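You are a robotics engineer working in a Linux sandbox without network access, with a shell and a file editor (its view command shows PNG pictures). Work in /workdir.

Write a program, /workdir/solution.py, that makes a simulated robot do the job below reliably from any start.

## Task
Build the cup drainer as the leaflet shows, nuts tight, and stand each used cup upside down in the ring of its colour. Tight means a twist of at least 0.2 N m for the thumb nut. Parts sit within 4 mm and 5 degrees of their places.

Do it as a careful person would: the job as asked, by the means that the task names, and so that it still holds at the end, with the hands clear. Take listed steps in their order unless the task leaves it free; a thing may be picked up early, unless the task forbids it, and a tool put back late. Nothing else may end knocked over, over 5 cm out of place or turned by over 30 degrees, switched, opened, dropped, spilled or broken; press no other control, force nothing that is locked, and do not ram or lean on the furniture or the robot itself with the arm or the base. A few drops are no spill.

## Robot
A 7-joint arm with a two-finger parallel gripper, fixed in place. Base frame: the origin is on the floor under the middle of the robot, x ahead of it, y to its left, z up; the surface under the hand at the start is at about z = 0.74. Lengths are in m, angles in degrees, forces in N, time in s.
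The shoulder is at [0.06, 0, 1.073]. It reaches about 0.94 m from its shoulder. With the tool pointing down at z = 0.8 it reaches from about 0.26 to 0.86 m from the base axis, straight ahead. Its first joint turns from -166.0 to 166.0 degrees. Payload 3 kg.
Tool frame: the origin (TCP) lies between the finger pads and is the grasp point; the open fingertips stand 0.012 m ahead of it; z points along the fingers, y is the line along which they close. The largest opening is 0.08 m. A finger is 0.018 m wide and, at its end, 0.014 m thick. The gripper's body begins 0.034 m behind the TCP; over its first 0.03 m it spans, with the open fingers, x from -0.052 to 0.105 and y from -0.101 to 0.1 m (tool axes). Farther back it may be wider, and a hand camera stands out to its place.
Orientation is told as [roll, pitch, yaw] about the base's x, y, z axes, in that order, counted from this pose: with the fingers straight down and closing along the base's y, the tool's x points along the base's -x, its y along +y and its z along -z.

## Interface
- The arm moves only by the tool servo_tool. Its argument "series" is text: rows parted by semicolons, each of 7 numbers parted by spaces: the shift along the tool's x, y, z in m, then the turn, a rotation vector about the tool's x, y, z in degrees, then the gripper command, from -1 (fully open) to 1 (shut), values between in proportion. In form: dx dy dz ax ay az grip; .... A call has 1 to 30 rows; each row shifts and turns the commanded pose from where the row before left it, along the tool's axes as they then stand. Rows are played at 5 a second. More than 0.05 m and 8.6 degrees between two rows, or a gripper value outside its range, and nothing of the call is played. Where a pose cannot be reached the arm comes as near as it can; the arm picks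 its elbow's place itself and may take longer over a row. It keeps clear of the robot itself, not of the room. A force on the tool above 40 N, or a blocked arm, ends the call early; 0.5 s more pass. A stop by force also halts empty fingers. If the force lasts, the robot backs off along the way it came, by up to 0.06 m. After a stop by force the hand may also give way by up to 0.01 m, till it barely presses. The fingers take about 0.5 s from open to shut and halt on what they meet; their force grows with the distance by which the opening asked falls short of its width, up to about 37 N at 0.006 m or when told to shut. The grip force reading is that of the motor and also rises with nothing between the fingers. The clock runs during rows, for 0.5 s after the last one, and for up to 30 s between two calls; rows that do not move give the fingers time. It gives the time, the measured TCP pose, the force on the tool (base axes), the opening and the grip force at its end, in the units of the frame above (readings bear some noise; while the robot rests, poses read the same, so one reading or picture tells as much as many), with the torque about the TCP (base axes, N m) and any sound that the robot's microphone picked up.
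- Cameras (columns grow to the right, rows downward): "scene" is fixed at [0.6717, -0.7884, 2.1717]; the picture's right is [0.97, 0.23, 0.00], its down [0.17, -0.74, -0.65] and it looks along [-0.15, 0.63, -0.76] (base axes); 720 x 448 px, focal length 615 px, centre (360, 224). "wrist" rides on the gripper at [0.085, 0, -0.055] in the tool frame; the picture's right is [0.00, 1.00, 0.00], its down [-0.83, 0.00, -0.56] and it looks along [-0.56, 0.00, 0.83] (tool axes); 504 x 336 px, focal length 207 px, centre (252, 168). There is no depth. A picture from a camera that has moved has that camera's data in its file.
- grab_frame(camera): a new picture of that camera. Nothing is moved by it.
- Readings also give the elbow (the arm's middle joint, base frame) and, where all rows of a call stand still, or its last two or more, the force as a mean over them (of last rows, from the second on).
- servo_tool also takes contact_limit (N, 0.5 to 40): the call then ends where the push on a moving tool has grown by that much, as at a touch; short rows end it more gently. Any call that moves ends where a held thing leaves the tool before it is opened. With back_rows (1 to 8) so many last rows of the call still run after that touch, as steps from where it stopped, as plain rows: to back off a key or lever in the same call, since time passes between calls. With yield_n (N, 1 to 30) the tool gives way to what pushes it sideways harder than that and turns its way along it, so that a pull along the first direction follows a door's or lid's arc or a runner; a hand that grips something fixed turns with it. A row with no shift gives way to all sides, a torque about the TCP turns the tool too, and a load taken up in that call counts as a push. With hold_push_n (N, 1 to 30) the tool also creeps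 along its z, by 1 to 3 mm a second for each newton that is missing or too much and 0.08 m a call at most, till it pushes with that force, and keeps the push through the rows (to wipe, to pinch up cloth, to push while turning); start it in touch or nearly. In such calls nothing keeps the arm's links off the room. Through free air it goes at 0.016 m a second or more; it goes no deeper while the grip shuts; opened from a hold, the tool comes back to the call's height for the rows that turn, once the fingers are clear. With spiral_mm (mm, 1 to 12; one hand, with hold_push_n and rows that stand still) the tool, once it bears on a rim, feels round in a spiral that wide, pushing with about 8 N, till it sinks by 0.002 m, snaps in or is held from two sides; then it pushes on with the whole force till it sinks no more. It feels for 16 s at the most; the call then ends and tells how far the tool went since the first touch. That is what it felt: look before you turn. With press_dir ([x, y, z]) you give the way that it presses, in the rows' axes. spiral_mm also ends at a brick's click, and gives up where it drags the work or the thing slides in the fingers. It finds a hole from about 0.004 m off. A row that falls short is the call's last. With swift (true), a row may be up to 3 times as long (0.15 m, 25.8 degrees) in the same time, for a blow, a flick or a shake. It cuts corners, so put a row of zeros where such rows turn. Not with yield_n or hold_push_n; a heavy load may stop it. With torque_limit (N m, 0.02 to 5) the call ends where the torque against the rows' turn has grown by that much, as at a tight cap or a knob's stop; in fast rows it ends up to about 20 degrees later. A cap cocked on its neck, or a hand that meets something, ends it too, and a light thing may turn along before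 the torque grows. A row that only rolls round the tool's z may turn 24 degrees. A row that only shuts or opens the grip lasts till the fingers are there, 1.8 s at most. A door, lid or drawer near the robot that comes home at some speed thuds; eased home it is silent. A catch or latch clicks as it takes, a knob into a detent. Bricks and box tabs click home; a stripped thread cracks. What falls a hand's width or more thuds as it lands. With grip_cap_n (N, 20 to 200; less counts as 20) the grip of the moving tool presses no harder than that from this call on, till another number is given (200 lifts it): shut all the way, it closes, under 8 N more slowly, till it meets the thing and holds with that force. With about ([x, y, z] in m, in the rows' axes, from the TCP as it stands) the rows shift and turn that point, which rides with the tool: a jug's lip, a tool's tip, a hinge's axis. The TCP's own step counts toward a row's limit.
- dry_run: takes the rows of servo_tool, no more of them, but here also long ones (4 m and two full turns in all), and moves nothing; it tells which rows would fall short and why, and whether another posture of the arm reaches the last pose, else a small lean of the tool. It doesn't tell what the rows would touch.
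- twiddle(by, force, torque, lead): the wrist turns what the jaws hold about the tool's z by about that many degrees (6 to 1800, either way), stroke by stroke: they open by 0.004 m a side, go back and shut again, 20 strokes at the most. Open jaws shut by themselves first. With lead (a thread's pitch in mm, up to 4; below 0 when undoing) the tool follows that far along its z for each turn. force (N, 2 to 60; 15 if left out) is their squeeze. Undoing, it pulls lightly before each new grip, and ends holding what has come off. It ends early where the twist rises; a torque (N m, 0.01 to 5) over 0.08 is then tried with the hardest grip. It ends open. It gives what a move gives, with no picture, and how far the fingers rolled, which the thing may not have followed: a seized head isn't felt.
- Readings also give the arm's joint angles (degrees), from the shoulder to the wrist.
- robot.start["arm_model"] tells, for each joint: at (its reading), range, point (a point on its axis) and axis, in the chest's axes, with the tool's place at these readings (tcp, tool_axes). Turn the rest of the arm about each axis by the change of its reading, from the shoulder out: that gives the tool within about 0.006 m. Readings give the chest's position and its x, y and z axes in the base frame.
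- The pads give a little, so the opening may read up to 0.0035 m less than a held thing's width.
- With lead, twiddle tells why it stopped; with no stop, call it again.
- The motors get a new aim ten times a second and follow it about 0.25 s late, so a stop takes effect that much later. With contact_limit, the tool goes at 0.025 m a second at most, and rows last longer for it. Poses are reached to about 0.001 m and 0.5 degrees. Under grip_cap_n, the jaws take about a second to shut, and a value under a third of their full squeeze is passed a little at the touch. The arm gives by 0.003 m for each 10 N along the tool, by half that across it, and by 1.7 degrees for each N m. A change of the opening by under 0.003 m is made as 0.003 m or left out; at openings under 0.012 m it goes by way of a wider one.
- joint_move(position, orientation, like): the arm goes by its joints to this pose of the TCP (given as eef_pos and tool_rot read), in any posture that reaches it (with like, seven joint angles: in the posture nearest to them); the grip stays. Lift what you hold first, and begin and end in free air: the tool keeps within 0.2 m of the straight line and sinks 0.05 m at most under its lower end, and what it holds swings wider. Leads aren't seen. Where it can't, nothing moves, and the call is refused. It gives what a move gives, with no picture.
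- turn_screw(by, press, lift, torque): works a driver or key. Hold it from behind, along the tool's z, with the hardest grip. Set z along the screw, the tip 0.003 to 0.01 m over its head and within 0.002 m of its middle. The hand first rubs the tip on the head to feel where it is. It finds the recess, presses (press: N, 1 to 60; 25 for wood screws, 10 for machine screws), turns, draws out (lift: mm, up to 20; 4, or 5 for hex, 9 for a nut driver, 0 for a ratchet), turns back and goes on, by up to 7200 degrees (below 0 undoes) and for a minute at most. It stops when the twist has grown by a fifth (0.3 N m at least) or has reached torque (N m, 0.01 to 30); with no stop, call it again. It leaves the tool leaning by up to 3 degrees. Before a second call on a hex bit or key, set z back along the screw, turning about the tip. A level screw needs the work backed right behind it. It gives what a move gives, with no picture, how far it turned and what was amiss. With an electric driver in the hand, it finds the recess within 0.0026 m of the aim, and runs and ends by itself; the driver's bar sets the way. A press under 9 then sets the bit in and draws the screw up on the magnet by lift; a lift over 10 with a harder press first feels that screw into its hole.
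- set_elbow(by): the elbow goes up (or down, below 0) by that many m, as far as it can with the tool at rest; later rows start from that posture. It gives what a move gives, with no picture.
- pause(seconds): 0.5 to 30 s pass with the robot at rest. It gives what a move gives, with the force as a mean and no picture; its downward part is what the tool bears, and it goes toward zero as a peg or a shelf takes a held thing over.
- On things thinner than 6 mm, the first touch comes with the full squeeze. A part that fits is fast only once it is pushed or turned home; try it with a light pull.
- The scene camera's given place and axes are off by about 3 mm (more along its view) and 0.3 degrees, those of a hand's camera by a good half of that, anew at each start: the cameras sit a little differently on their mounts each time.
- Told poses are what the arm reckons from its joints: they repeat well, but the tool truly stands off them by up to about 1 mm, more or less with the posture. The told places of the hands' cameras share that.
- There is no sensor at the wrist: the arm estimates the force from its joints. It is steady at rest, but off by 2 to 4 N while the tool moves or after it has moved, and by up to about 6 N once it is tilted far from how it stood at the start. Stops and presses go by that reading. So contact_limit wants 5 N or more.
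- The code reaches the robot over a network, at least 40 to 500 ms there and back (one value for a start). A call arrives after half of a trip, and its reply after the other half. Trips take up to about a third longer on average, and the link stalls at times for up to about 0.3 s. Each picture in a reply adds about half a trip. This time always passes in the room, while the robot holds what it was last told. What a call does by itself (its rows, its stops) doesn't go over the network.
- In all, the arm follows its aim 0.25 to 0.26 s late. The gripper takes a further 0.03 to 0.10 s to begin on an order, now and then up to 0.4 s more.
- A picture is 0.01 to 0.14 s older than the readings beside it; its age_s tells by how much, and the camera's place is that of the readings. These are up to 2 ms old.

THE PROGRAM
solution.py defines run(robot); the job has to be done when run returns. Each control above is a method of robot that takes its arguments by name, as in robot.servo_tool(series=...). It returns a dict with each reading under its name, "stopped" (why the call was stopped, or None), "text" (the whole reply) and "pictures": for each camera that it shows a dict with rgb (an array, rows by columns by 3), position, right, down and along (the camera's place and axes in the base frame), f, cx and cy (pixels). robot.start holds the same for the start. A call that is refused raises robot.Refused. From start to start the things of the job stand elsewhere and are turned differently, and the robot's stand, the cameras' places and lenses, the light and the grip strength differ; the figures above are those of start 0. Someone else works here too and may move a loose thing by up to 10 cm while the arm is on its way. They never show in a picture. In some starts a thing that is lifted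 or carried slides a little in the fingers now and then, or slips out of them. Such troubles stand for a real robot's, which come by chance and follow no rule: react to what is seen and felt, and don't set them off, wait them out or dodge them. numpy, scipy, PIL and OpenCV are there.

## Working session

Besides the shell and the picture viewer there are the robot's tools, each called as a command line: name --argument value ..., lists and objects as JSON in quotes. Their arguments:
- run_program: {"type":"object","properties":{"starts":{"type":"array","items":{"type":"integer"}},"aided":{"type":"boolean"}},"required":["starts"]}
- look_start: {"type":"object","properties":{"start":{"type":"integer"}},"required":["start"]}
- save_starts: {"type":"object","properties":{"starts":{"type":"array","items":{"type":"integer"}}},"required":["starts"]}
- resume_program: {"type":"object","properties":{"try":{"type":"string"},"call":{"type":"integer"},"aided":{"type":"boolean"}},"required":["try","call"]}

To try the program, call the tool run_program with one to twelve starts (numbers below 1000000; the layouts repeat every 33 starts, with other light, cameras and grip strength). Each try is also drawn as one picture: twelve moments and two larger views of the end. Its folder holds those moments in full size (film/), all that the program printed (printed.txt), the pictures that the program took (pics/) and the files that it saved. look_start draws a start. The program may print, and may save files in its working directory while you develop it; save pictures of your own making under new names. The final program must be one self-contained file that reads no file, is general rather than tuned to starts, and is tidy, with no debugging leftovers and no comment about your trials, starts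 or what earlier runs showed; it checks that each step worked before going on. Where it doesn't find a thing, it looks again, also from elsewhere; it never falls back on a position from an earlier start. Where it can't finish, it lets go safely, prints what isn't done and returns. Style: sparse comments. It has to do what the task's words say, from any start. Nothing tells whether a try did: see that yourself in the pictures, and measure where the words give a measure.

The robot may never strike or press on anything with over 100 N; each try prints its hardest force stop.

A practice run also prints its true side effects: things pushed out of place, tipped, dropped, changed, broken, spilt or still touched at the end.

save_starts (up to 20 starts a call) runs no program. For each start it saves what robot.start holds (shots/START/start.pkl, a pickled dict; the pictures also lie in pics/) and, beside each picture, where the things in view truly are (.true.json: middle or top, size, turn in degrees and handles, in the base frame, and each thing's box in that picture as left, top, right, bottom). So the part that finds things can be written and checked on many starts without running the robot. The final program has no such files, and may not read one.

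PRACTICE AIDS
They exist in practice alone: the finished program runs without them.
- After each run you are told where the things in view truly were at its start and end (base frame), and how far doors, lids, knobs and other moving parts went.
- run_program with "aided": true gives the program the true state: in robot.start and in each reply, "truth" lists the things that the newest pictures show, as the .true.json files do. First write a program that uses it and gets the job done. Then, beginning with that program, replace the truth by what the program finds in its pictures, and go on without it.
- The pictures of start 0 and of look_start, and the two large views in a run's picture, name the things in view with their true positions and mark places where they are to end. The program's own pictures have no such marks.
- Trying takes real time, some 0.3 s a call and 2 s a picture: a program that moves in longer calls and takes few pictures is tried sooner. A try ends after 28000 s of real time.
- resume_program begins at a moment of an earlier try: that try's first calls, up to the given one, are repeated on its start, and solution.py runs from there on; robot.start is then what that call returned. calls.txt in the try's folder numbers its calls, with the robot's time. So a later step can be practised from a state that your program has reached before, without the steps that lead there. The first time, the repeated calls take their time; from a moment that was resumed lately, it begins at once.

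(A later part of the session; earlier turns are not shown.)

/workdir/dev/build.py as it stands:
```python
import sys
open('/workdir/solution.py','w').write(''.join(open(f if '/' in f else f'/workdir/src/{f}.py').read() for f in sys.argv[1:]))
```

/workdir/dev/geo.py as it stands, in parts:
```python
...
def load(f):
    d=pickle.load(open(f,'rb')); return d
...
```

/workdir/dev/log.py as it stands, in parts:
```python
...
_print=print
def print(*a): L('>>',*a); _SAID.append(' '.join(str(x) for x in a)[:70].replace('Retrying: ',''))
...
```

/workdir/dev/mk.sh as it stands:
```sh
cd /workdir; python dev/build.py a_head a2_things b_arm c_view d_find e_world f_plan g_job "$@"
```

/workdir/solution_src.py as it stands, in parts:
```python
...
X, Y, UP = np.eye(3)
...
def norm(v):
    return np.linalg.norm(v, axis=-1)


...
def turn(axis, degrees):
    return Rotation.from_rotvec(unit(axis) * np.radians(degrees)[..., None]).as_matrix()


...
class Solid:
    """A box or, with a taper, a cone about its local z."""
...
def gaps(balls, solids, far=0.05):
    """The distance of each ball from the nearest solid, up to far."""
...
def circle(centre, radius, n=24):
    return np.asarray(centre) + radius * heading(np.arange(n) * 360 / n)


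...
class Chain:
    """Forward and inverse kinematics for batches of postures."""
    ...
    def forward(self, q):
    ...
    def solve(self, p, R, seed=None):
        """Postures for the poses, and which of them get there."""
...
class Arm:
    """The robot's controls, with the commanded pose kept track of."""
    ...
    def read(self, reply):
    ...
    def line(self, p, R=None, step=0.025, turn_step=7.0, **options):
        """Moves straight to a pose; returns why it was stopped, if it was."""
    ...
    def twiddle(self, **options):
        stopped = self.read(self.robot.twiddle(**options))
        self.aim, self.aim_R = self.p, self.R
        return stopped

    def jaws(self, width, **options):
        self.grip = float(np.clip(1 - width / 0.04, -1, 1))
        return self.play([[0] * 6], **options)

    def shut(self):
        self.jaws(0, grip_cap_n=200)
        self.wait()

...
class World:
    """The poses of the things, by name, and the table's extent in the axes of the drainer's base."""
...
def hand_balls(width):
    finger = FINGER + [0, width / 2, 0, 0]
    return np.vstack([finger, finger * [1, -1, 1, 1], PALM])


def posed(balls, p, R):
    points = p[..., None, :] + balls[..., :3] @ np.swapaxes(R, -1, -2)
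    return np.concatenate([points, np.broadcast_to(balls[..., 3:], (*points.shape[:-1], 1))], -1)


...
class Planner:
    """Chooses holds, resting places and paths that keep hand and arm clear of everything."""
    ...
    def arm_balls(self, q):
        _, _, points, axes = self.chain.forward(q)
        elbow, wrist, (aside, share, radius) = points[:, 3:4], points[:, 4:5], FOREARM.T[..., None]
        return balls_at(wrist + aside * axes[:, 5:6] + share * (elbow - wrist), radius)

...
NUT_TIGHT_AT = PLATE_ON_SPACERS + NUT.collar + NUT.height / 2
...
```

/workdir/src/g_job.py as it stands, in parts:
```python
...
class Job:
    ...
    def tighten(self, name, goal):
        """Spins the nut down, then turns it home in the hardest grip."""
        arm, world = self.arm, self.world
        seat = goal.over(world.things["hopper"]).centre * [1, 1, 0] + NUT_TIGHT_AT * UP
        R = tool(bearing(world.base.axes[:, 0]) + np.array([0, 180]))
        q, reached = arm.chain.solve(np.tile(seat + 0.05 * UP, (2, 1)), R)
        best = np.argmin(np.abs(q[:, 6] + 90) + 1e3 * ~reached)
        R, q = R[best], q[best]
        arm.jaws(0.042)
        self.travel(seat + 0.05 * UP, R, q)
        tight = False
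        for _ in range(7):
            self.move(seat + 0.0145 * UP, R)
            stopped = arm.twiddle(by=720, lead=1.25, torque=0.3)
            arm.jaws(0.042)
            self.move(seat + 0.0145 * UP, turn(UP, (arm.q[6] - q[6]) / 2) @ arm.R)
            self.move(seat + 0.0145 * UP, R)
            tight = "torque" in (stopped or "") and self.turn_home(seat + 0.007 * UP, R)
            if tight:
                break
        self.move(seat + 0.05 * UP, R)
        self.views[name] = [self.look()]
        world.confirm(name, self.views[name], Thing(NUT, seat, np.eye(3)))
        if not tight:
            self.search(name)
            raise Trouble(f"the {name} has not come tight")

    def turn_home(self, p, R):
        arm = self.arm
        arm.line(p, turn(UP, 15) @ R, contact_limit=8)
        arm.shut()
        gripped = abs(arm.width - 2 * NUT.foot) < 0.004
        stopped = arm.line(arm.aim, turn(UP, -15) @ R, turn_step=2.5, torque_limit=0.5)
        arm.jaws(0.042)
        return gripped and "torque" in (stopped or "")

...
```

```bash
cd /workdir && cat > dev/x10.py <<'E'
Chain.__init__=lambda s,st: None
def run(robot):
    out=[]
    arm=Arm(robot); arm.grip=1-0.042/0.04
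    def tr():
        d=robot.grab_frame(camera='wrist'); t=min([t for t in d['truth'] if 'nut' in t['name']],key=lambda t:norm(np.array(t['centre'])-arm.p))
        return f"nut {t['yaw']} z{t['centre'][2]}"
    def rd(): r=arm.reply; return f"yaw{r['tool_rot'][2]} Tz{r['ft_torque'][2]} Fz{r['contact_force'][2]} w{arm.width} s{arm.squeeze}"
    p,R=arm.p.copy(),arm.R.copy(); seat=p*[1,1,0]+NUT_TIGHT_AT*UP
    out.append(f'0 {tr()} {rd()}')
    for i in range(2):
        s=arm.twiddle(by=720,lead=1.25,torque=0.3); out.append(f"tw {s} {arm.reply['fingers rolled']} {arm.reply['strokes']} {tr()} {rd()}")
        arm.jaws(0.042); 
        tw=Rotation.from_matrix(arm.R.T@R).as_rotvec(degrees=True)[2]
        arm.line(seat+0.0145*UP,turn(UP,(arm.q[6]-robot.start['joint angles'][6])/2)@arm.R); arm.line(seat+0.0145*UP,R)
        if s: break
    for k in range(2):
        arm.line(seat+0.007*UP,turn(UP,20)@R,contact_limit=8); out.append(f'down {tr()} {rd()}')
        arm.shut(); out.append(f'shut {tr()} {rd()}')
        for a in range(16,-44,-4):
            arm.line(arm.aim,turn(UP,a)@R); out.append(f'{a} {tr()} {rd()}')
        arm.jaws(0.042); out.append(f'open {tr()} {rd()}')
    _print('\n'.join(out))
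E
sh dev/mk.sh dev/log.py dev/x10.py
```

```text
(no output)
```

resume_program --try "023_start2" --call 178 --aided true

```text
start 2: the program ran to its end; ended at 517 s after 85 calls; force stops 0; side effects: drainer hopper is still touched; picture: runs/030_start2/film.png
truly, at the start (base frame, m): catch beaker middle [0.497, 0.123, 0.775], turned 58.0 degrees; drain hopper middle [0.32, 0.284, 0.765], turned -37.0 degrees; spacer tube middle [0.455, 0.477, 0.777], turned 84.0 degrees; spacer tube middle [0.719, 0.367, 0.777], turned -172.0 degrees; used orange cup middle [0.365, 0.561, 0.78], turned 35.0 degrees; used teal cup middle [0.235, 0.57, 0.78], turned -56.0 degrees; used green cup middle [0.142, 0.459, 0.78], turned 127.0 degrees; thumb nut middle [0.727, 0.239, 0.747], turned 65.0 degrees; thumb nut middle [0.573, 0.414, 0.747], turned -164.0 degrees
truly, at the end (base frame, m): catch beaker middle [0.41, 0.397, 0.795], turned 53.0 degrees; drain hopper middle [0.41, 0.396, 0.86], turned -45.0 degrees; spacer tube middle [0.31, 0.496, 0.797], turned 48.0 degrees; spacer tube middle [0.51, 0.295, 0.797], turned 134.0 degrees; used orange cup middle [0.365, 0.561, 0.78], turned 35.0 degrees; used teal cup middle [0.235, 0.57, 0.78], turned -56.0 degrees; used green cup middle [0.142, 0.459, 0.78], turned 127.0 degrees; thumb nut middle [0.31, 0.496, 0.884], turned 96.0 degrees; thumb nut middle [0.573, 0.414, 0.747], turned -164.0 degrees; drainer leaflet middle [0.589, 0.633, 0.873], turned -47.0 degrees; peg board middle [0.594, 0.262, 0.753], turned -45.0 degrees
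truly, parts that move: red mailer left inner wall turns from 90 (shut) to 0 (open) degrees: 0 at the start, 0 to 0 on the way, 0 at the end; red mailer left wall top turns from 90 (shut) to 0 (open) degrees: 0 at the start, 0 to 0 on the way, 0 at the end; red mailer left outer wall turns from 90 (shut) to 0 (open) degrees: -0 at the start, -0 to -0 on the way, -0 at the end; red mailer left back ear turns from 90 (shut) to 0 (open) degrees: 0 at the start, 0 to 0 on the way, 0 at the end; red mailer left front ear turns from 90 (shut) to 0 (open) degrees: -0 at the start, -0 to -0 on the way, -0 at the end; red mailer left lid wing turns from 90 (shut) to 0 (open) degrees: 0 at the start, 0 to 0 on the way, 0 at the end; red mailer front wall turns from 90 (shut) to 0 (open) degrees: 0 at the start, 0 to 0 on the way, 0 at the end; red mailer tuck flap turns from 90 (shut) to 0 (open) degrees: -0 at the start, -0 to -0 on the way, -0 at the end
0 nut 135.0 z0.887 yaw135.1 Tz0.06 Fz-0.6 w0.0419 s0.0
tw None 720.0 6 nut 135.0 z0.884 yaw135.0 Tz0.09 Fz0.6 w0.0418 s0.1
tw the twist at the wrist rose to the torque asked for 12.0 2 nut 112.0 z0.884 yaw109.4 Tz0.1 Fz0.9 w0.0418 s0.1
down nut 112.0 z0.884 yaw155.2 Tz0.18 Fz0.3 w0.0418 s0.0
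shut nut 112.0 z0.884 yaw155.0 Tz0.1 Fz1.8 w0.0277 s22.0
16 nut 112.0 z0.884 yaw151.3 Tz0.1 Fz0.7 w0.0275 s22.1
12 nut 112.0 z0.884 yaw147.2 Tz0.2 Fz1.1 w0.0274 s22.4
8 nut 112.0 z0.884 yaw143.3 Tz0.21 Fz2.2 w0.027 s21.7
4 nut 111.0 z0.884 yaw139.6 Tz0.27 Fz0.8 w0.027 s21.9
0 nut 108.0 z0.884 yaw135.7 Tz0.25 Fz0.9 w0.027 s21.5
-4 nut 108.0 z0.884 yaw131.4 Tz0.39 Fz1.5 w0.0275 s21.5
-8 nut 108.0 z0.884 yaw127.4 Tz0.23 Fz1.1 w0.0277 s21.9
-12 nut 107.0 z0.884 yaw123.4 Tz0.19 Fz0.1 w0.0278 s22.1
-16 nut 107.0 z0.884 yaw119.3 Tz0.14 Fz0.2 w0.0277 s22.1
-20 nut 107.0 z0.884 yaw115.2 Tz0.2 Fz-0.6 w0.0275 s22.3
-24 nut 107.0 z0.884 yaw111.2 Tz-0.06 Fz-0.2 w0.0272 s22.0
-28 nut 107.0 z0.884 yaw107.7 Tz0.24 Fz0.2 w0.027 s22.2
-32 nut 107.0 z0.884 yaw103.7 Tz0.26 Fz0.9 w0.0272 s21.9
-36 nut 106.0 z0.884 yaw99.5 Tz0.21 Fz1.6 w0.0275 s21.8
-40 nut 102.0 z0.884 yaw96.1 Tz0.48 Fz0.2 w0.0275 s22.3
open nut 102.0 z0.884 yaw95.2 Tz0.19 Fz-0.1 w0.0408 s0.1
down nut 101.0 z0.884 yaw155.4 Tz-0.07 Fz1.8 w0.0424 s0.1
shut nut 101.0 z0.884 yaw155.3 Tz0.02 Fz2.6 w0.0274 s22.0
16 nut 101.0 z0.884 yaw151.3 Tz0.2 Fz1.8 w0.0277 s21.9
12 nut 101.0 z0.884 yaw147.3 Tz0.16 Fz1.5 w0.0278 s21.8
8 nut 101.0 z0.884 yaw143.4 Tz0.18 Fz1.9 w0.0277 s22.3
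4 nut 101.0 z0.884 yaw139.2 Tz0.07 Fz2.1 w0.0275 s21.8
0 nut 101.0 z0.884 yaw134.9 Tz-0.01 Fz1.6 w0.0272 s22.5
-4 nut 101.0 z0.884 yaw131.6 Tz0.2 Fz1.1 w0.027 s22.4
-8 nut 101.0 z0.884 yaw127.6 Tz0.3 Fz1.5 w0.0272 s21.9
-12 nut 101.0 z0.884 yaw123.4 Tz0.21 Fz1.0 w0.0275 s21.5
-16 nut 101.0 z0.884 yaw119.2 Tz0.03 Fz0.2 w0.0277 s22.5
-20 nut 101.0 z0.884 yaw115.4 Tz0.22 Fz0.9 w0.0278 s22.3
-24 nut 101.0 z0.884 yaw111.3 Tz0.15 Fz-0.2 w0.0277 s22.1
-28 nut 101.0 z0.884 yaw107.4 Tz0.09 Fz0.0 w0.0275 s21.8
-32 nut 101.0 z0.884 yaw103.0 Tz0.04 Fz-0.2 w0.027 s21.6
-36 nut 101.0 z0.884 yaw99.6 Tz0.29 Fz0.7 w0.027 s21.6
-40 nut 97.0 z0.884 yaw96.0 Tz0.36 Fz0.8 w0.027 s22.2
open nut 96.0 z0.884 yaw95.2 Tz0.21 Fz-0.2 w0.0405 s0.1
```

```bash
cd /workdir && grep -n "tighten [fs]" runs/023_start1/log.txt | head -3; grep -n "twiddle" runs/023_start1/calls.txt | head -3; cat > dev/x10.py <<'E'
Chain.__init__=lambda s,st: None
def run(robot):
    out=[]
    arm=Arm(robot); arm.grip=1-0.042/0.04
    def tr():
        d=robot.grab_frame(camera='wrist'); t=min([t for t in d['truth'] if 'nut' in t['name']],key=lambda t:norm(np.array(t['centre'])-arm.p))
        return f"nut {t['yaw']} z{t['centre'][2]}"
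    def rd(): r=arm.reply; return f"yaw{r['tool_rot'][2]} Tz{r['ft_torque'][2]} F{r['contact_force']} w{arm.width} s{arm.squeeze}"
    p,R=arm.p.copy(),arm.R.copy(); seat=p*[1,1,0]+NUT_TIGHT_AT*UP
    out.append(f'0 {tr()} {rd()}'); n=0
    for i in range(7):
        s=arm.twiddle(by=720,lead=1.25,torque=0.3,force=40); out.append(f"tw {(s or '')[:30]} {arm.reply['fingers rolled']} {arm.reply['strokes']} {tr()} {rd()}")
        arm.jaws(0.042); 
        arm.line(seat+0.0145*UP,turn(UP,(arm.q[6]-robot.start['joint angles'][6])/2)@arm.R); arm.line(seat+0.0145*UP,R)
        n+=bool(s)
        if n==3: break
    for k,lim in enumerate((0.3,0.4,0.5)):
        arm.line(seat+0.007*UP,turn(UP,30)@R,contact_limit=8)
        arm.shut(); 
        s=arm.line(arm.aim,turn(UP,-30)@R,turn_step=2.5,torque_limit=lim); out.append(f'{lim} {(s or "")[:20]} {tr()} {rd()}')
        arm.jaws(0.042)
    _print('\n'.join(out))
E
sh dev/mk.sh dev/log.py dev/x10.py
```

```text
96:[c252 v54 t333 cpu63] tighten second nut
109:[c314 v58 t723 cpu65] tighten second nut
122:[c376 v62 t1195 cpu67] tighten second nut
256:256 378.2 s twiddle
261:261 428.9 s twiddle
266:266 479.4 s twiddle
```

resume_program --try "023_start1" --call 255 --aided true

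```text
start 1: the program ran to its end; ended at 548 s after 49 calls; force stops 0; side effects: none; picture: runs/031_start1/film.png
truly, at the start (base frame, m): catch beaker middle [0.52, 0.509, 0.775], turned 60.0 degrees; drain hopper middle [0.266, 0.437, 0.765], turned -40.0 degrees; spacer tube middle [0.279, 0.301, 0.777], turned -94.0 degrees; spacer tube middle [0.65, 0.467, 0.777], turned -162.0 degrees; used orange cup middle [0.181, 0.72, 0.78], turned 83.0 degrees; used teal cup middle [0.341, 0.664, 0.78], turned -157.0 degrees; used green cup middle [0.086, 0.609, 0.78], turned 46.0 degrees; thumb nut middle [0.413, 0.618, 0.747], turned 30.0 degrees; thumb nut middle [0.612, 0.405, 0.747], turned -155.0 degrees; red mailer left front ear middle [0.517, 0.134, 0.741], turned to -0.0 degrees (shut 90.0, open 0.0); red mailer front wall middle [0.593, 0.056, 0.741], turned to 0.0 degrees (shut 90.0, open 0.0); red mailer left wall top middle [0.547, 0.223, 0.741], turned to 0.0 degrees (shut 90.0, open 0.0); red mailer left inner wall middle [0.525, 0.246, 0.741], turned to 0.0 degrees (shut 90.0, open 0.0); red mailer left outer wall middle [0.571, 0.2, 0.741], turned to -0.0 degrees (shut 90.0, open 0.0); red mailer middle [0.654, 0.117, 0.741], turned -45.0 degrees; red mailer left back ear middle [0.636, 0.254, 0.741], turned to 0.0 degrees (shut 90.0, open 0.0)
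truly, at the end (base frame, m): catch beaker middle [0.34, 0.538, 0.795], turned 16.0 degrees; drain hopper middle [0.34, 0.538, 0.86], turned -45.0 degrees; spacer tube middle [0.44, 0.437, 0.797], turned -40.0 degrees; spacer tube middle [0.239, 0.638, 0.797], turned 157.0 degrees; used orange cup middle [0.181, 0.72, 0.78], turned 83.0 degrees; used teal cup middle [0.341, 0.664, 0.78], turned -157.0 degrees; used green cup middle [0.086, 0.609, 0.78], turned 46.0 degrees; thumb nut middle [0.413, 0.618, 0.747], turned 30.0 degrees; thumb nut middle [0.44, 0.437, 0.884], turned -167.0 degrees; peg board middle [0.523, 0.403, 0.753], turned -45.0 degrees; red mailer left inner wall middle [0.525, 0.246, 0.741], turned to 0.0 degrees (shut 90.0, open 0.0); red mailer left wall top middle [0.547, 0.223, 0.741], turned to 0.0 degrees (shut 90.0, open 0.0); red mailer left back ear middle [0.636, 0.254, 0.741], turned to 0.0 degrees (shut 90.0, open 0.0); red mailer left outer wall middle [0.571, 0.2, 0.741], turned to -0.0 degrees (shut 90.0, open 0.0); red mailer left lid wing middle [0.705, 0.308, 0.741], turned to 0.0 degrees (shut 90.0, open 0.0); red mailer left front ear middle [0.517, 0.134, 0.741], turned to -0.0 degrees (shut 90.0, open 0.0)
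truly, parts that move: red mailer left front ear turns from 90 (shut) to 0 (open) degrees: -0 at the start, -0 to -0 on the way, -0 at the end; red mailer front wall turns from 90 (shut) to 0 (open) degrees: 0 at the start, 0 to 0 on the way, 0 at the end; red mailer left wall top turns from 90 (shut) to 0 (open) degrees: 0 at the start, 0 to 0 on the way, 0 at the end; red mailer left inner wall turns from 90 (shut) to 0 (open) degrees: 0 at the start, 0 to 0 on the way, 0 at the end; red mailer left outer wall turns from 90 (shut) to 0 (open) degrees: -0 at the start, -0 to -0 on the way, -0 at the end; red mailer left back ear turns from 90 (shut) to 0 (open) degrees: 0 at the start, 0 to 0 on the way, 0 at the end; red mailer left lid wing turns from 90 (shut) to 0 (open) degrees: 0 at the start, 0 to 0 on the way, 0 at the end; red mailer back wall turns from 90 (shut) to 0 (open) degrees: -0 at the start, -0 to -0 on the way, -0 at the end
0 nut -139.0 z0.892 yaw134.9 Tz0.04 F[-0.1, 0.4, 1.8] w0.0435 s0.1
tw  720.0 5 nut -136.0 z0.889 yaw-45.5 Tz0.07 F[1.2, -0.3, 0.9] w0.0418 s0.1
tw  720.0 5 nut -136.0 z0.887 yaw-45.3 Tz0.01 F[0.7, 0.2, 1.7] w0.0418 s0.1
tw  720.0 5 nut -136.0 z0.884 yaw-45.8 Tz0.01 F[-1.1, 0.1, 2.5] w0.0414 s0.1
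tw the twist at the wrist rose to 11.0 2 nut -157.0 z0.884 yaw113.5 Tz-0.04 F[0.0, 0.7, 1.6] w0.0414 s0.1
tw the twist at the wrist rose to 22.0 2 nut -165.0 z0.884 yaw105.0 Tz0.0 F[0.7, 0.8, 0.6] w0.0414 s0.0
tw the twist at the wrist rose to 2.0 2 nut -167.0 z0.884 yaw132.3 Tz0.01 F[0.6, 1.7, 1.7] w0.0414 s0.0
0.3 stopped in row 3: th nut -167.0 z0.884 yaw162.6 Tz-0.22 F[-2.8, -0.9, 2.5] w0.027 s36.9
0.4 stopped in row 3: th nut -167.0 z0.884 yaw162.6 Tz-0.02 F[-1.1, -1.6, 3.6] w0.027 s37.1
0.5 stopped in row 3: th nut -167.0 z0.884 yaw161.2 Tz-0.03 F[-0.5, 2.8, 0.6] w0.027 s37.3
```

resume_program --try "023_start2" --call 178 --aided true

```text
start 2: the program ran to its end; ended at 562 s after 39 calls; force stops 0; side effects: none; picture: runs/032_start2/film.png
truly, at the start (base frame, m): catch beaker middle [0.497, 0.123, 0.775], turned 58.0 degrees; drain hopper middle [0.32, 0.284, 0.765], turned -37.0 degrees; spacer tube middle [0.455, 0.477, 0.777], turned 84.0 degrees; spacer tube middle [0.719, 0.367, 0.777], turned -172.0 degrees; used orange cup middle [0.365, 0.561, 0.78], turned 35.0 degrees; used teal cup middle [0.235, 0.57, 0.78], turned -56.0 degrees; used green cup middle [0.142, 0.459, 0.78], turned 127.0 degrees; thumb nut middle [0.727, 0.239, 0.747], turned 65.0 degrees; thumb nut middle [0.573, 0.414, 0.747], turned -164.0 degrees
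truly, at the end (base frame, m): catch beaker middle [0.41, 0.397, 0.795], turned 53.0 degrees; drain hopper middle [0.41, 0.396, 0.86], turned -45.0 degrees; spacer tube middle [0.31, 0.496, 0.797], turned 48.0 degrees; spacer tube middle [0.51, 0.295, 0.797], turned 134.0 degrees; used orange cup middle [0.365, 0.561, 0.78], turned 35.0 degrees; used teal cup middle [0.235, 0.57, 0.78], turned -56.0 degrees; used green cup middle [0.142, 0.459, 0.78], turned 127.0 degrees; thumb nut middle [0.31, 0.496, 0.884], turned 106.0 degrees; thumb nut middle [0.573, 0.414, 0.747], turned -164.0 degrees; drainer leaflet middle [0.589, 0.633, 0.873], turned -47.0 degrees; peg board middle [0.594, 0.262, 0.753], turned -45.0 degrees
0 nut 135.0 z0.887 yaw135.1 Tz0.06 F[1.4, -0.6, -0.6] w0.0419 s0.0
tw  720.0 6 nut 135.0 z0.884 yaw134.6 Tz0.17 F[1.4, 1.7, 0.0] w0.0418 s0.0
tw the twist at the wrist rose to 12.0 2 nut 112.0 z0.884 yaw109.0 Tz0.02 F[2.6, 0.4, -0.5] w0.0418 s0.1
tw the twist at the wrist rose to 49.0 2 nut 111.0 z0.884 yaw76.1 Tz0.1 F[2.3, -0.2, 0.1] w0.0419 s0.2
tw the twist at the wrist rose to 197.0 7 nut 108.0 z0.884 yaw75.1 Tz-0.11 F[1.6, 0.5, -0.7] w0.0418 s0.0
0.3 stopped in row 13: t nut 108.0 z0.884 yaw136.1 Tz-0.04 F[1.7, 4.1, 0.3] w0.027 s21.9
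0.4 stopped in row 14: t nut 107.0 z0.884 yaw132.1 Tz0.02 F[0.7, -0.2, 0.5] w0.0274 s22.2
0.5  nut 106.0 z0.884 yaw105.6 Tz0.38 F[2.7, -0.5, 1.3] w0.027 s22.3
```

```bash
cd /workdir && cat > dev/x10.py <<'E'
Chain.__init__=lambda s,st: None
def run(robot):
    out=[]
    arm=Arm(robot); arm.grip=1-0.042/0.04
    def tr():
        d=robot.grab_frame(camera='wrist'); t=min([t for t in d['truth'] if 'nut' in t['name']],key=lambda t:norm(np.array(t['centre'])-arm.p))
        return f"{t['yaw']:.0f}"
    def rd(): r=arm.reply; return f"T{r['ft_torque'][2]} w{arm.width*1e3:.1f}"
    p,R=arm.p.copy(),arm.R.copy(); seat=p*[1,1,0]+NUT_TIGHT_AT*UP
    for by in (720,720,660):
        s=arm.twiddle(by=by,lead=1.25,torque=0.3,force=40); out.append(f"tw {(s or '')[:30]} {arm.reply['fingers rolled']} {tr()}")
        arm.jaws(0.042); 
        arm.line(seat+0.0145*UP,turn(UP,(arm.q[6]-robot.start['joint angles'][6])/2)@arm.R); arm.line(seat+0.0145*UP,R)
    arm.line(seat+0.007*UP,turn(UP,60)@R,contact_limit=8); arm.shut()
    arm.line(arm.aim,turn(UP,10)@R)
    for a in range(6,-70,-4):
        arm.line(arm.aim,turn(UP,a)@R,turn_step=4); lag=Rotation.from_matrix(arm.R@arm.aim_R.T).as_rotvec(degrees=True)[2]
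        out.append(f'{a}: {tr()} lag{lag:.1f} {rd()}')
    arm.jaws(0.042)
    _print(' | '.join(out))
E
sh dev/mk.sh dev/log.py dev/x10.py
```

```text
(no output)
```

resume_program --try "023_start1" --call 255 --aided true

```text
start 1: the program ran to its end; ended at 508 s after 58 calls; force stops 0; side effects: drainer hopper is still touched; picture: runs/033_start1/film.png
truly, at the start (base frame, m): catch beaker middle [0.52, 0.509, 0.775], turned 60.0 degrees; drain hopper middle [0.266, 0.437, 0.765], turned -40.0 degrees; spacer tube middle [0.279, 0.301, 0.777], turned -94.0 degrees; spacer tube middle [0.65, 0.467, 0.777], turned -162.0 degrees; used orange cup middle [0.181, 0.72, 0.78], turned 83.0 degrees; used teal cup middle [0.341, 0.664, 0.78], turned -157.0 degrees; used green cup middle [0.086, 0.609, 0.78], turned 46.0 degrees; thumb nut middle [0.413, 0.618, 0.747], turned 30.0 degrees; thumb nut middle [0.612, 0.405, 0.747], turned -155.0 degrees; red mailer left front ear middle [0.517, 0.134, 0.741], turned to -0.0 degrees (shut 90.0, open 0.0); red mailer front wall middle [0.593, 0.056, 0.741], turned to 0.0 degrees (shut 90.0, open 0.0); red mailer left wall top middle [0.547, 0.223, 0.741], turned to 0.0 degrees (shut 90.0, open 0.0); red mailer left inner wall middle [0.525, 0.246, 0.741], turned to 0.0 degrees (shut 90.0, open 0.0); red mailer left outer wall middle [0.571, 0.2, 0.741], turned to -0.0 degrees (shut 90.0, open 0.0); red mailer middle [0.654, 0.117, 0.741], turned -45.0 degrees; red mailer left back ear middle [0.636, 0.254, 0.741], turned to 0.0 degrees (shut 90.0, open 0.0)
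truly, at the end (base frame, m): catch beaker middle [0.34, 0.538, 0.795], turned 16.0 degrees; drain hopper middle [0.339, 0.538, 0.86], turned -45.0 degrees; spacer tube middle [0.44, 0.437, 0.797], turned -40.0 degrees; spacer tube middle [0.239, 0.638, 0.798], turned 157.0 degrees; used orange cup middle [0.181, 0.72, 0.78], turned 83.0 degrees; used teal cup middle [0.341, 0.664, 0.78], turned -157.0 degrees; used green cup middle [0.086, 0.609, 0.78], turned 46.0 degrees; thumb nut middle [0.44, 0.437, 0.884], turned -165.0 degrees; peg board middle [0.523, 0.403, 0.753], turned -45.0 degrees; red mailer left inner wall middle [0.525, 0.246, 0.741], turned to 0.0 degrees (shut 90.0, open 0.0); red mailer left wall top middle [0.547, 0.223, 0.741], turned to 0.0 degrees (shut 90.0, open 0.0); red mailer left back ear middle [0.636, 0.254, 0.741], turned to 0.0 degrees (shut 90.0, open 0.0); red mailer left outer wall middle [0.571, 0.2, 0.741], turned to -0.0 degrees (shut 90.0, open 0.0); red mailer left lid wing middle [0.705, 0.308, 0.741], turned to 0.0 degrees (shut 90.0, open 0.0); red mailer left front ear middle [0.517, 0.134, 0.741], turned to -0.0 degrees (shut 90.0, open 0.0); drainer leaflet middle [0.518, 0.778, 0.873], turned -37.0 degrees
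truly, parts that move: red mailer left front ear turns from 90 (shut) to 0 (open) degrees: -0 at the start, -0 to -0 on the way, -0 at the end; red mailer front wall turns from 90 (shut) to 0 (open) degrees: 0 at the start, 0 to 0 on the way, 0 at the end; red mailer left wall top turns from 90 (shut) to 0 (open) degrees: 0 at the start, 0 to 0 on the way, 0 at the end; red mailer left inner wall turns from 90 (shut) to 0 (open) degrees: 0 at the start, 0 to 0 on the way, 0 at the end; red mailer left outer wall turns from 90 (shut) to 0 (open) degrees: -0 at the start, -0 to -0 on the way, -0 at the end; red mailer left back ear turns from 90 (shut) to 0 (open) degrees: 0 at the start, 0 to 0 on the way, 0 at the end; red mailer left lid wing turns from 90 (shut) to 0 (open) degrees: 0 at the start, 0 to 0 on the way, 0 at the end
tw  720.0 -136 | tw  720.0 -136 | tw  660.0 -75 | 6: -113 lag0.4 T0.04 w27.4 | 2: -117 lag0.5 T0.11 w27.4 | -2: -121 lag0.2 T0.18 w27.4 | -6: -125 lag0.3 T0.1 w27.4 | -10: -129 lag0.2 T0.03 w27.4 | -14: -133 lag0.2 T0.01 w27.4 | -18: -137 lag0.4 T0.05 w27.4 | -22: -141 lag0.4 T0.1 w27.4 | -26: -144 lag0.6 T0.07 w27.4 | -30: -148 lag0.7 T0.14 w27.4 | -34: -148 lag0.4 T0.05 w27.4 | -38: -148 lag0.5 T0.12 w27.0 | -42: -148 lag0.5 T-0.04 w27.0 | -46: -152 lag1.3 T0.21 w27.0 | -50: -154 lag1.2 T0.46 w27.0 | -54: -158 lag1.4 T0.56 w27.0 | -58: -161 lag1.8 T0.6 w27.0 | -62: -165 lag1.1 T0.36 w27.0 | -66: -169 lag1.0 T0.24 w27.0
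```

```bash
cd /workdir && python - <<'E'
import re
s=open('src/g_job.py').read()
s=s.replace("arm.twiddle(by=720, lead=1.25, torque=0.3)","arm.twiddle(by=720, lead=1.25, force=40, torque=0.3)")
s=s.replace("arm.line(p, turn(UP, 15) @ R, contact_limit=8)","arm.line(p, turn(UP, 30) @ R, contact_limit=8)")
s=s.replace("turn(UP, -15) @ R, turn_step=2.5, torque_limit=0.5)","turn(UP, -30) @ R, turn_step=2.5, torque_limit=0.35)")
open('src/g_job.py','w').write(s)
E
grep "^G\|REFUSED" runs/029_start14/log.txt | cut -c1-260; ls runs/029_start14/film
```

```text
G try 7 -20
G ok [ 63.2 -34.6  46.9 127.7  25.   78.6  78.9] [-0.1658  0.3755  1.1555]
G ok [ 62.1 -35.2  47.7 127.6  25.7  79.   98.7] [-0.1661  0.3757  1.1556]
G try 1 8
G ok [ 70.  -35.4  47.8 127.6  25.8  79.   98.7] [-0.2162  0.3401  1.1557]
G ok [ 62.3 -35.1  47.4 127.7  25.7  79.   98.7] [-0.1656  0.3757  1.1557]
G try 1 -8
  REFUSED joint_move it found no way there; nothing moved
G refused [ 55. -35.  47. 128.  25.  79.  99.] [-0.1112  0.4032  1.1558]
G try 2 8
  REFUSED joint_move it found no way there; nothing moved
G refused [ 63. -27.  47. 128.  25.  79.  99.] [-0.1614  0.3837  1.1228]
G try 2 -8
G ok [ 62.2 -43.4  47.4 127.7  25.9  79.1  98.4] [-0.1719  0.3628  1.1874]
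G ok [ 62.2 -35.1  47.6 127.5  25.5  79.2  98.6] [-0.1657  0.3754  1.156 ]
G try 3 8
G ok [ 62.4 -35.2  55.5 127.7  25.5  78.9  98.6] [-0.2122  0.3493  1.1246]
G ok [ 62.3 -35.1  47.3 127.7  25.6  79.   98.6] [-0.165   0.3756  1.1562]
G try 3 -8
  REFUSED joint_move it found no way there; nothing moved
G refused [ 63. -35.  39. 128.  25.  79.  99.] [-0.1145  0.3949  1.1841]
G try 4 15
  REFUSED joint_move it found no way there; nothing moved
G refused [ 63. -35.  47. 143.  25.  79.  99.] [-0.1015  0.3234  1.0489]
G try 4 -15
  REFUSED joint_move it found no way there; nothing moved
G refused [ 63. -35.  47. 113.  25.  79.  99.] [-0.227   0.3945  1.2747]
G elbow [ 62.3 -35.2  47.4 127.7  25.6  79.   98.5] [-0.057, -0.093, 1.3631]
G down every row is in reach
G out would fall short: row 9, 10 (row 9: the arm would meet the robot's body; short by 0.01 m and 0.0 degrees; another posture of the arm reaches the last pose)
G outx would fall short: row 7, 8, 9, 10 (row 7: the arm would meet the robot's body; short by 0.013 m and 0.0 degrees; another posture of the arm reaches the last pose)
G downx would fall short: row 5, 6, 7, 8, 9, 10 (row 5: the arm would meet the robot's body; short by 0.012 m and 0.0 degrees; another posture of the arm reaches the last pose)
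G line [ 11.9 -63.7  66.6 108.2  57.  101.7  74.6] [-0.1658  0.4753  1.1558] [-0.2189, 0.019, 1.2421]
  REFUSED joint_move it found no way there; nothing moved
G refused [81. 33.  1. 73. 11. 90. 35.] [0.1145 0.6607 1.0473]
G line [ -1.7 -61.9  73.6  94.8  59.9 102.2  76. ] [-0.1655  0.5452  1.1554] [-0.205, 0.0871, 1.242]
  REFUSED joint_move it found no way there; nothing moved
G refused [81. 33.  1. 73. 11. 90. 35.] [0.1145 0.6607 1.0473]
G line [ -1.6 -62.   73.6  95.   60.  102.1  75.9] [-0.1655  0.545   1.1555] [-0.206, 0.0871, 1.2418]
  REFUSED joint_move it found no way there; nothing moved
G refused [81. 33.  1. 73. 11. 90. 35.] [0.1145 0.6607 1.0473]
G line [ -1.6 -61.9  73.6  95.   60.  102.1  75.9] [-0.1654  0.545   1.1555] [-0.206, 0.0871, 1.2418]
  REFUSED joint_move it found no way there; nothing moved
G refused [81. 33.  1. 73. 11. 90. 35.] [0.1145 0.6607 1.0473]
00_0s.png
01_0s.png
02_5s.png
03_5s.png
04_5s.png
05_11s.png
06_11s.png
07_17s.png
08_17s.png
09_17s.png
10_18s.png
11_18s.png
```

View /workdir/runs/029_start14/film.png

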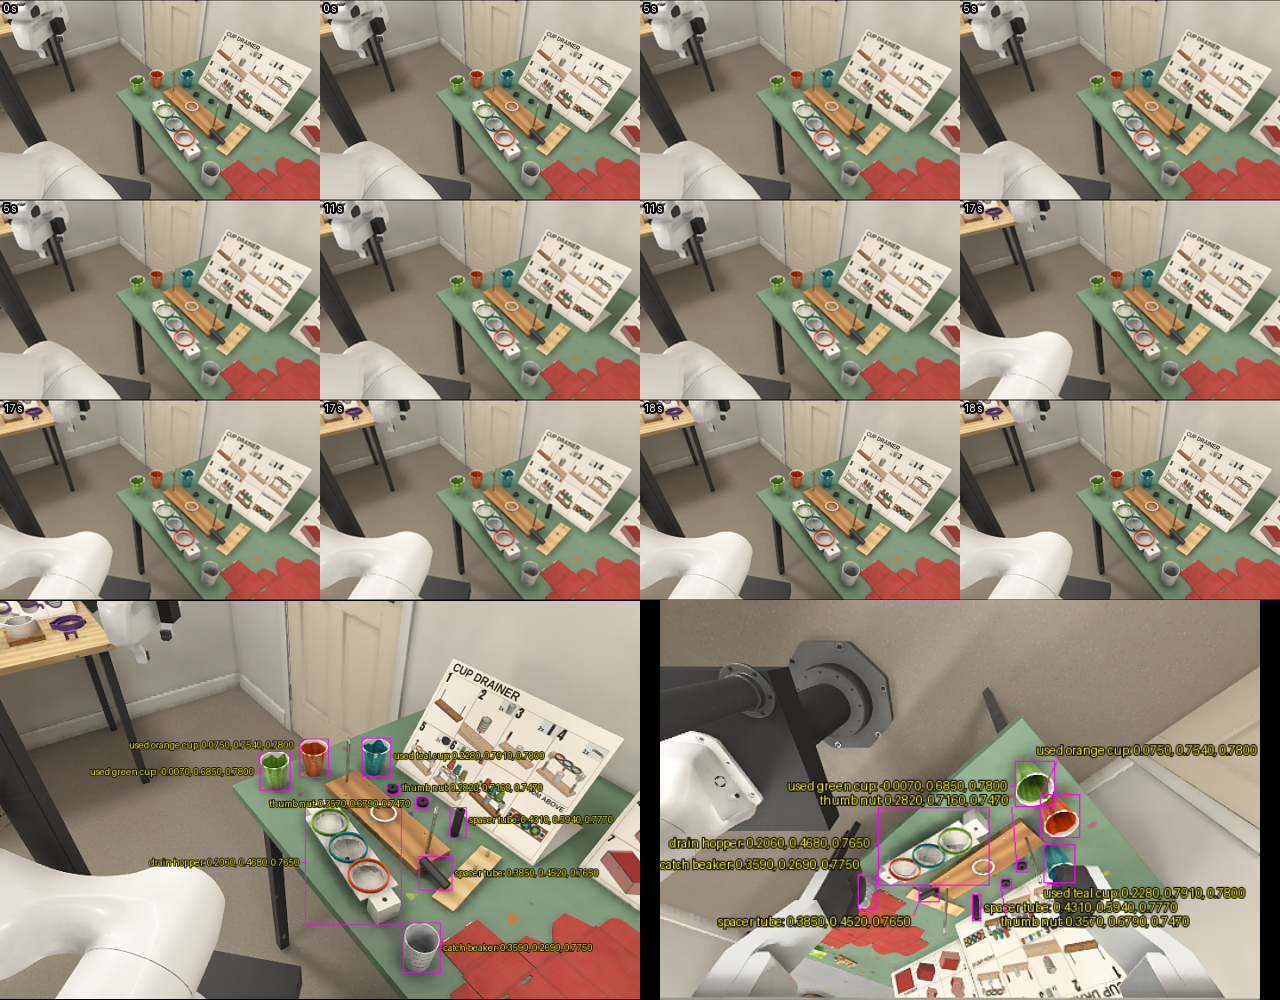

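```bash
cd /workdir && ls shots/14 shots/14/pics 2>/dev/null | head; python - <<'E'
import pickle,numpy as np,cv2
d=pickle.load(open('shots/14/start.pkl','rb'))
P=d['pictures']
for k,v in P.items(): print(k,{a:np.round(b,3) for a,b in v.items() if a!='rgb' and not isinstance(b,str)})
a=cv2.cvtColor(np.array(P['scene']['rgb']),cv2.COLOR_RGB2BGR); b=cv2.cvtColor(np.array(P['wrist']['rgb']),cv2.COLOR_RGB2BGR)
im=np.zeros((448,720+504,3),np.uint8); im[:,:720]=a; im[:336,720:]=b
cv2.imwrite('view/a.png',(255*(im/255.)**0.7).astype(np.uint8))
E
```

```text
shots/14:
pics
start.pkl

shots/14/pics:
000_scene.json
000_scene.png
000_scene.true.json
000_wrist.json
000_wrist.png
scene {'position': array([ 0.273, -0.182,  1.5  ]), 'right': array([0.982, 0.19 , 0.   ]), 'down': array([ 0.128, -0.658, -0.742]), 'along': array([-0.141,  0.728, -0.671]), 'f': np.float64(521.3), 'cx': np.float64(360.0), 'cy': np.float64(224.0), 'age_s': np.float64(0.059)}
wrist {'position': array([-0.252,  0.374,  1.211]), 'right': array([-0.003,  1.   ,  0.   ]), 'down': array([0.826, 0.002, 0.564]), 'along': array([ 0.564,  0.002, -0.826]), 'f': np.float64(207.0), 'cx': np.float64(252.0), 'cy': np.float64(168.0), 'age_s': np.float64(0.031)}
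```

View /workdir/view/a.png

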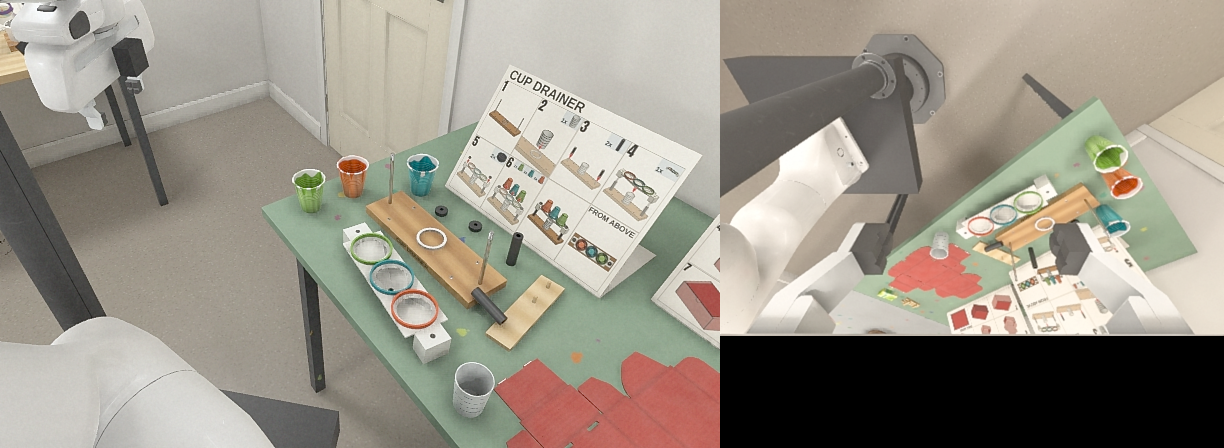

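```bash
cd /workdir && cat dev/lib.py | head -30; python - <<'E'
import pickle,numpy as np
d=pickle.load(open('shots/14/start.pkl','rb'))
P=d['pictures']
def ray(c,u,v): return np.array(c['along'])+np.array(c['right'])*(u-c['cx'])/c['f']+np.array(c['down'])*(v-c['cy'])/c['f']
s,w=P['scene'],P['wrist']
for a in ((85,320),(10,175)):
  for b in ((155,77),(60,122),(10,148)):
    r1,r2=ray(s,*a),ray(w,*b)
    t=np.linalg.solve(np.c_[r1[:2],-r2[:2]],(np.array(w['position'])-s['position'])[:2])
    print(a,b,(s['position']+t[0]*r1).round(3),(w['position']+t[1]*r2).round(3))
print(d['joint angles'],d['elbow'],d['arm_model'])
E
```

```text
import pickle,time,sys,json,glob,os
MODS=[f for f in ('a_head','a2_things','b_arm','c_view','d_find','e_world','f_plan','g_job') if os.path.exists(f'/workdir/src/{f}.py')]
exec(compile(''.join(open(f'/workdir/src/{f}.py').read() for f in MODS),'/workdir/solution_src.py','exec'))
open('/workdir/solution_src.py','w').write(''.join(open(f'/workdir/src/{f}.py').read() for f in MODS))
np.set_printoptions(precision=4,suppress=True,linewidth=200)
def loadrun(D):
    ms,mw=np.zeros(6),np.zeros(6); sc=pickle.load(open(D+'/scene.pkl','rb')); V=[View(sc['pic'],ms)]; T=list(sc['truth'])
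    for f in sorted(glob.glob(D+'/v*.pkl')):
        d=pickle.load(open(f,'rb')); V.append(HandView(d['pic'],mw,d['p'],d['R'],0.08)); T+=d['truth']
    T=list({(t['name'],tuple(t['centre'])):t for t in T}.values())
    return V,T,ms,mw
RUNS=['/workdir/runs/014_start0']+[d for d in sorted(glob.glob('/workdir/runs/015_start*')) if '14' not in d[-2:]]
def terr(c,T):
    k=c.kind; L=[t for t in T if k.name in t['name']]
    if not L: return 'no truth'
    mid=c.centre-c.axis*(0.017 if k is HOPPER else k.collar/2)
    t=min(L,key=lambda t:norm(mid-t['centre'])); e=(mid-t['centre'])*1000
    return f"{e.round().astype(int)}".replace('  ',' ')+(f" {c.tilt:.0f}/{t['tilt']}" if abs(c.tilt-t['tilt'])>1 else '')+(f" y{(bearing(c.axes[:,0])-t['yaw']+180)%360-180:.1f}" if k is HOPPER else '')
KINDS={k.name:k for k in [BASE,HOPPER,LEAFLET,PEG_BOARD,BEAKER,SPACER,NUT]+CUPS}
def loadv(D,n,mount=None):
    d=pickle.load(open(f'{D}/v{n:03d}.pkl','rb')); d['pic']['rgb']=cv2.imdecode(d['pic']['rgb'],1)
    v=HandView(d['pic'],d['mount'] if mount is None else mount,d['p'],d['R'],d['w']); v.d=d
    w=World(); w.table=d['table']; w.things={n:Thing(KINDS[t['kind']],t['centre'],t['axes']) for n,t in d['things'].items()}
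    return v,w
def draw(v,things,sc=1.0):
    im=cv2.resize(np.ascontiguousarray(v.d['pic']['rgb'][...,::-1]),None,fx=sc,fy=sc,interpolation=cv2.INTER_CUBIC if sc>1 else cv2.INTER_AREA)
    for t in things:
        if t.kind in (LEAFLET,PEG_BOARD): continue
        for c,p,_ in edges(t,v.at):
            for u in (v.pixels(p)+0.5)*sc-0.5: cv2.circle(im,tuple(np.rint(u).astype(int).tolist()),0 if sc<1.5 else 1,(255,0,255),-1)
(85, 320) (155, 77) [-0.161  0.164  0.949] [-0.161  0.164  0.728]
(85, 320) (60, 122) [-0.167  0.169  0.941] [-0.167  0.169  1.   ]
(85, 320) (10, 148) [-0.166  0.168  0.943] [-0.166  0.168  1.055]
(10, 175) (155, 77) [-0.166  0.176  1.175] [-0.166  0.176  0.756]
(10, 175) (60, 122) [-0.172  0.181  1.171] [-0.172  0.181  1.012]
(10, 175) (10, 148) [-0.171  0.18   1.172] [-0.171  0.18   1.065]
[62.9, -34.8, 47.1, 127.7, 25.2, 78.8, 99.0] [-0.055, -0.0919, 1.3639] {'at': [62.95, -34.81, 47.14, 127.7, 25.16, 78.76, 99.01], 'range': [[-164.0, 164.0], [-99.0, 99.0], [-164.0, 164.0], [6.0, 174.0], [-164.0, 164.0], [-33.0, 179.0], [-209.0, 119.0]], 'point': [[0.06, 0.0, 0.0], [0.06, 0.0, 0.0], [-0.022, -0.1606, 0.2595], [-0.0549, -0.0921, 0.2915], [-0.1522, 0.2884, 0.2899], [-0.1522, 0.2884, 0.2899], [-0.1662, 0.3753, 0.1828]], 'axis': [[0.0, 0.0, 1.0], [-0.8906, 0.4548, 0.0], [-0.2596, -0.5084, 0.8211], [-0.8795, -0.2267, -0.4184], [-0.1568, 0.9682, -0.1949], [-0.9871, -0.1602, -0.0017], [0.0016, 0.0002, -1.0]], 'slides': [False, False, False, False, False, False, False], 'tcp': [-0.166, 0.3753, 0.0828], 'tool_axes': [[-1.0, -0.0037, -0.0016], [-0.0037, 1.0, 0.0002], [0.0016, 0.0002, -1.0]]}
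```

```bash
cd /workdir && python - <<'E'
import pickle,numpy as np,cv2,glob
ims=[]
for s in range(33):
    d=pickle.load(open(f'shots/{s}/start.pkl','rb')); c=d['pictures']['scene']
    q=np.array([-0.17,0.175,1.35])-c['position']; z=q@c['along']; u=c['cx']+c['f']*(q@c['right'])/z; v=c['cy']+c['f']*(q@c['down'])/z
    ok=z>0 and 0<u<720 and 0<v<448
    print(s,np.round(c['position'],2),ok,end=' | ')
    if ok and len(ims)<6:
        a=cv2.cvtColor(np.array(c['rgb']),cv2.COLOR_RGB2BGR); cv2.circle(a,(int(u),int(v)),5,(255,0,255),1); cv2.putText(a,str(s),(5,25),0,1,(0,0,255),2); ims.append(cv2.resize(a,(540,336)))
while len(ims)%2: ims.append(0*ims[0])
if ims: cv2.imwrite('view/a.png',np.vstack([np.hstack(ims[i:i+2]) for i in range(0,len(ims),2)]))
E
```

```text
0 [ 0.67 -0.79  2.17] True | 1 [-0.31  0.49  1.58] False | 2 [ 0.73 -0.39  1.38] False | 3 [ 0.66 -0.38  1.36] False | 4 [ 0.66 -0.36  1.42] False | 5 [ 0.42 -0.25  1.54] False | 6 [-0.24  0.9   1.43] False | 7 [ 0.71 -0.43  1.46] False | 8 [ 0.21 -0.34  1.43] False | 9 [ 0.51 -0.3   1.56] False | 10 [-0.41  0.9   1.5 ] False | 11 [ 0.9  -0.28  1.47] False | 12 [-0.3   0.63  1.4 ] False | 13 [ 0.7  -0.39  1.39] False | 14 [ 0.27 -0.18  1.5 ] False | 15 [-0.31  1.    1.39] False | 16 [ 0.52 -0.55  1.57] False | 17 [0.08 1.03 1.52] False | 18 [0.7  0.14 1.69] False | 19 [ 1.01 -0.5   1.57] False | 20 [-0.15  0.62  1.56] False | 21 [0.92 0.41 1.5 ] False | 22 [ 0.34 -0.68  1.43] False | 23 [-0.42  0.85  1.38] False | 24 [0.41 0.61 1.55] False | 25 [0.35 0.69 1.54] False | 26 [ 0.57 -0.76  1.55] False | 27 [-0.36  0.77  1.59] False | 28 [ 0.37 -0.23  1.52] False | 29 [ 0.85 -0.62  1.7 ] False | 30 [ 0.52 -0.27  1.59] False | 31 [0.35 0.52 1.67] False | 32 [-0.25  0.76  1.56] False | 
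```

View /workdir/view/a.png

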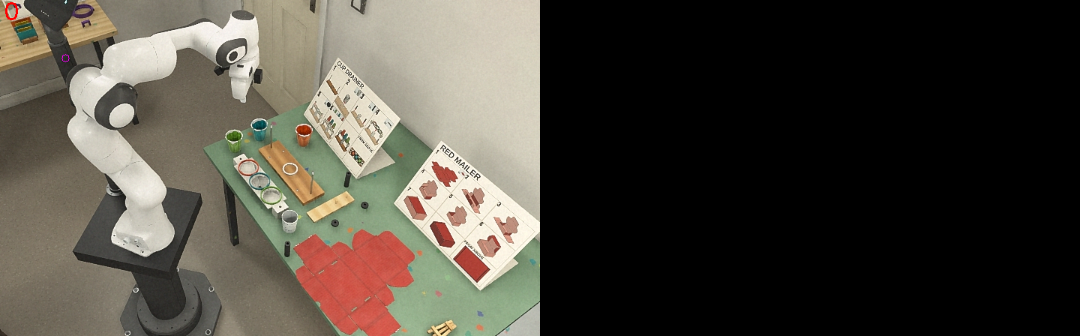

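```bash
cd /workdir && cat > dev/t26.py <<'E'
exec(open('/workdir/dev/lib.py').read())
MAST=Solid(np.array([-0.17,0.175,1.2]),np.eye(3),np.array([0.025,0.025,0.5]),0.0)
out=[]
for s in range(33):
    d=pickle.load(open(f'shots/{s}/start.pkl','rb')); ch=Chain(d); P=Planner(ch,World()); q=np.array(d['joint angles'])
    out.append(f"{s}:{gaps(np.concatenate([P.arm_balls(q[None]),posed(hand_balls(0.08),*ch.forward(q[None])[:2])],1),[MAST],0.3).min():.2f}/q{q[0]:.0f},{q[1]:.0f},{q[2]:.0f}")
print(' '.join(out))
d=pickle.load(open(f'shots/14/start.pkl','rb')); ch=Chain(d); P=Planner(ch,World()); q0=np.array(d['joint angles'])
def g(q): return gaps(np.concatenate([P.arm_balls(q),posed(hand_balls(0.08),*ch.forward(q)[:2])],1),[MAST],0.3).min(1)
def show(*qs):
    for a,b in zip(qs,qs[1:]):
        Q=np.linspace(a,b,12); print(np.round(b),(g(Q)*1e3).round().astype(int),ch.forward(Q[-1:])[0].round(2),ch.forward(Q[-1:])[2][0,3].round(2))
    print()
for q2 in (-70,-90):
  for q4 in (128,150):
    a=q0.copy(); a[1]=q2; a[3]=q4; b=a.copy(); b[2]=0; b[4]=0; c=np.array([55,-16,0,125,0,71,56.])
    show(q0,a,b,c)
E
python dev/t26.py
```

```text
0:0.18/q55,-16,1 1:0.13/q14,-36,0 2:0.14/q68,-33,2 3:0.21/q74,-19,-16 4:0.17/q68,-3,1 5:0.06/q66,-27,22 6:0.13/q75,-31,1 7:0.17/q70,-10,0 8:0.18/q53,-20,1 9:0.17/q68,-5,1 10:0.18/q52,-20,1 11:0.16/q16,-20,0 12:0.18/q4,-14,1 13:0.13/q71,-9,15 14:-0.04/q63,-35,47 15:0.18/q31,-13,1 16:0.09/q-4,-38,-2 17:0.14/q78,-18,2 18:0.10/q4,-40,-5 19:0.17/q61,-5,2 20:0.12/q14,-35,0 21:0.18/q58,-10,1 22:0.14/q-0,-24,-2 23:0.13/q76,-29,0 24:0.15/q-2,-22,-2 25:0.18/q-2,-17,-15 26:0.14/q70,-36,1 27:0.18/q46,-20,0 28:0.15/q78,-4,3 29:0.15/q76,-16,1 30:0.21/q82,-31,-19 31:0.10/q2,-37,1 32:0.11/q9,-38,0
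[ 63. -70.  47. 128.  25.  79.  99.] [-38 -24 -17 -12 -26 -38 -45 -44 -34 -21  -8  -7] [[-0.2   0.3   1.27]] [-0.12 -0.22  1.23]
[ 63. -70.   0. 128.   0.  79.  99.] [ -7 -31 -52 -76 -49 -15   7  23  46  73 102 133] [[0.16 0.2  1.44]] [-0.06 -0.24  1.26]
[ 55. -16.   0. 125.   0.  71.  56.] [133 130 133 134 141 153 158 168 182 190 183 179] [[0.33 0.39 1.15]] [ 0.06 -0.01  1.4 ]

[ 63. -70.  47. 150.  25.  79.  99.] [-38 -27 -27 -24 -20 -26 -36 -45 -51 -55 -60 -64] [[-0.07  0.29  1.13]] [-0.12 -0.22  1.23]
[ 63. -70.   0. 150.   0.  79.  99.] [-64 -68 -68 -60 -38 -15   8  33  57  83 108 133] [[0.17 0.22 1.25]] [-0.06 -0.24  1.26]
[ 55. -16.   0. 125.   0.  71.  56.] [133 132 134 139 149 154 160 170 183 190 183 179] [[0.33 0.39 1.15]] [ 0.06 -0.01  1.4 ]

[ 63. -90.  47. 128.  25.  79.  99.] [-38 -20 -14 -35 -46 -36 -14  -7   0   7   6  10] [[-0.24  0.23  1.31]] [-0.14 -0.25  1.13]
[ 63. -90.   0. 128.   0.  79.  99.] [ 10 -13 -24 -34 -45  -9 -12   3  33  67 105 143] [[0.1  0.07 1.49]] [-0.08 -0.28  1.16]
[ 55. -16.   0. 125.   0.  71.  56.] [143 143 148 133 133 135 145 156 169 187 185 179] [[0.33 0.39 1.15]] [ 0.06 -0.01  1.4 ]

[ 63. -90.  47. 150.  25.  79.  99.] [-38 -24 -17 -29 -48 -66 -74 -59 -43 -51 -65 -69] [[-0.08  0.26  1.19]] [-0.14 -0.25  1.13]
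[ 63. -90.   0. 150.   0.  79.  99.] [-69 -63 -42 -19   6  28  41  57  76  97 120 143] [[0.14 0.16 1.32]] [-0.08 -0.28  1.16]
[ 55. -16.   0. 125.   0.  71.  56.] [143 134 131 134 134 139 152 158 170 188 185 179] [[0.33 0.39 1.15]] [ 0.06 -0.01  1.4 ]
```

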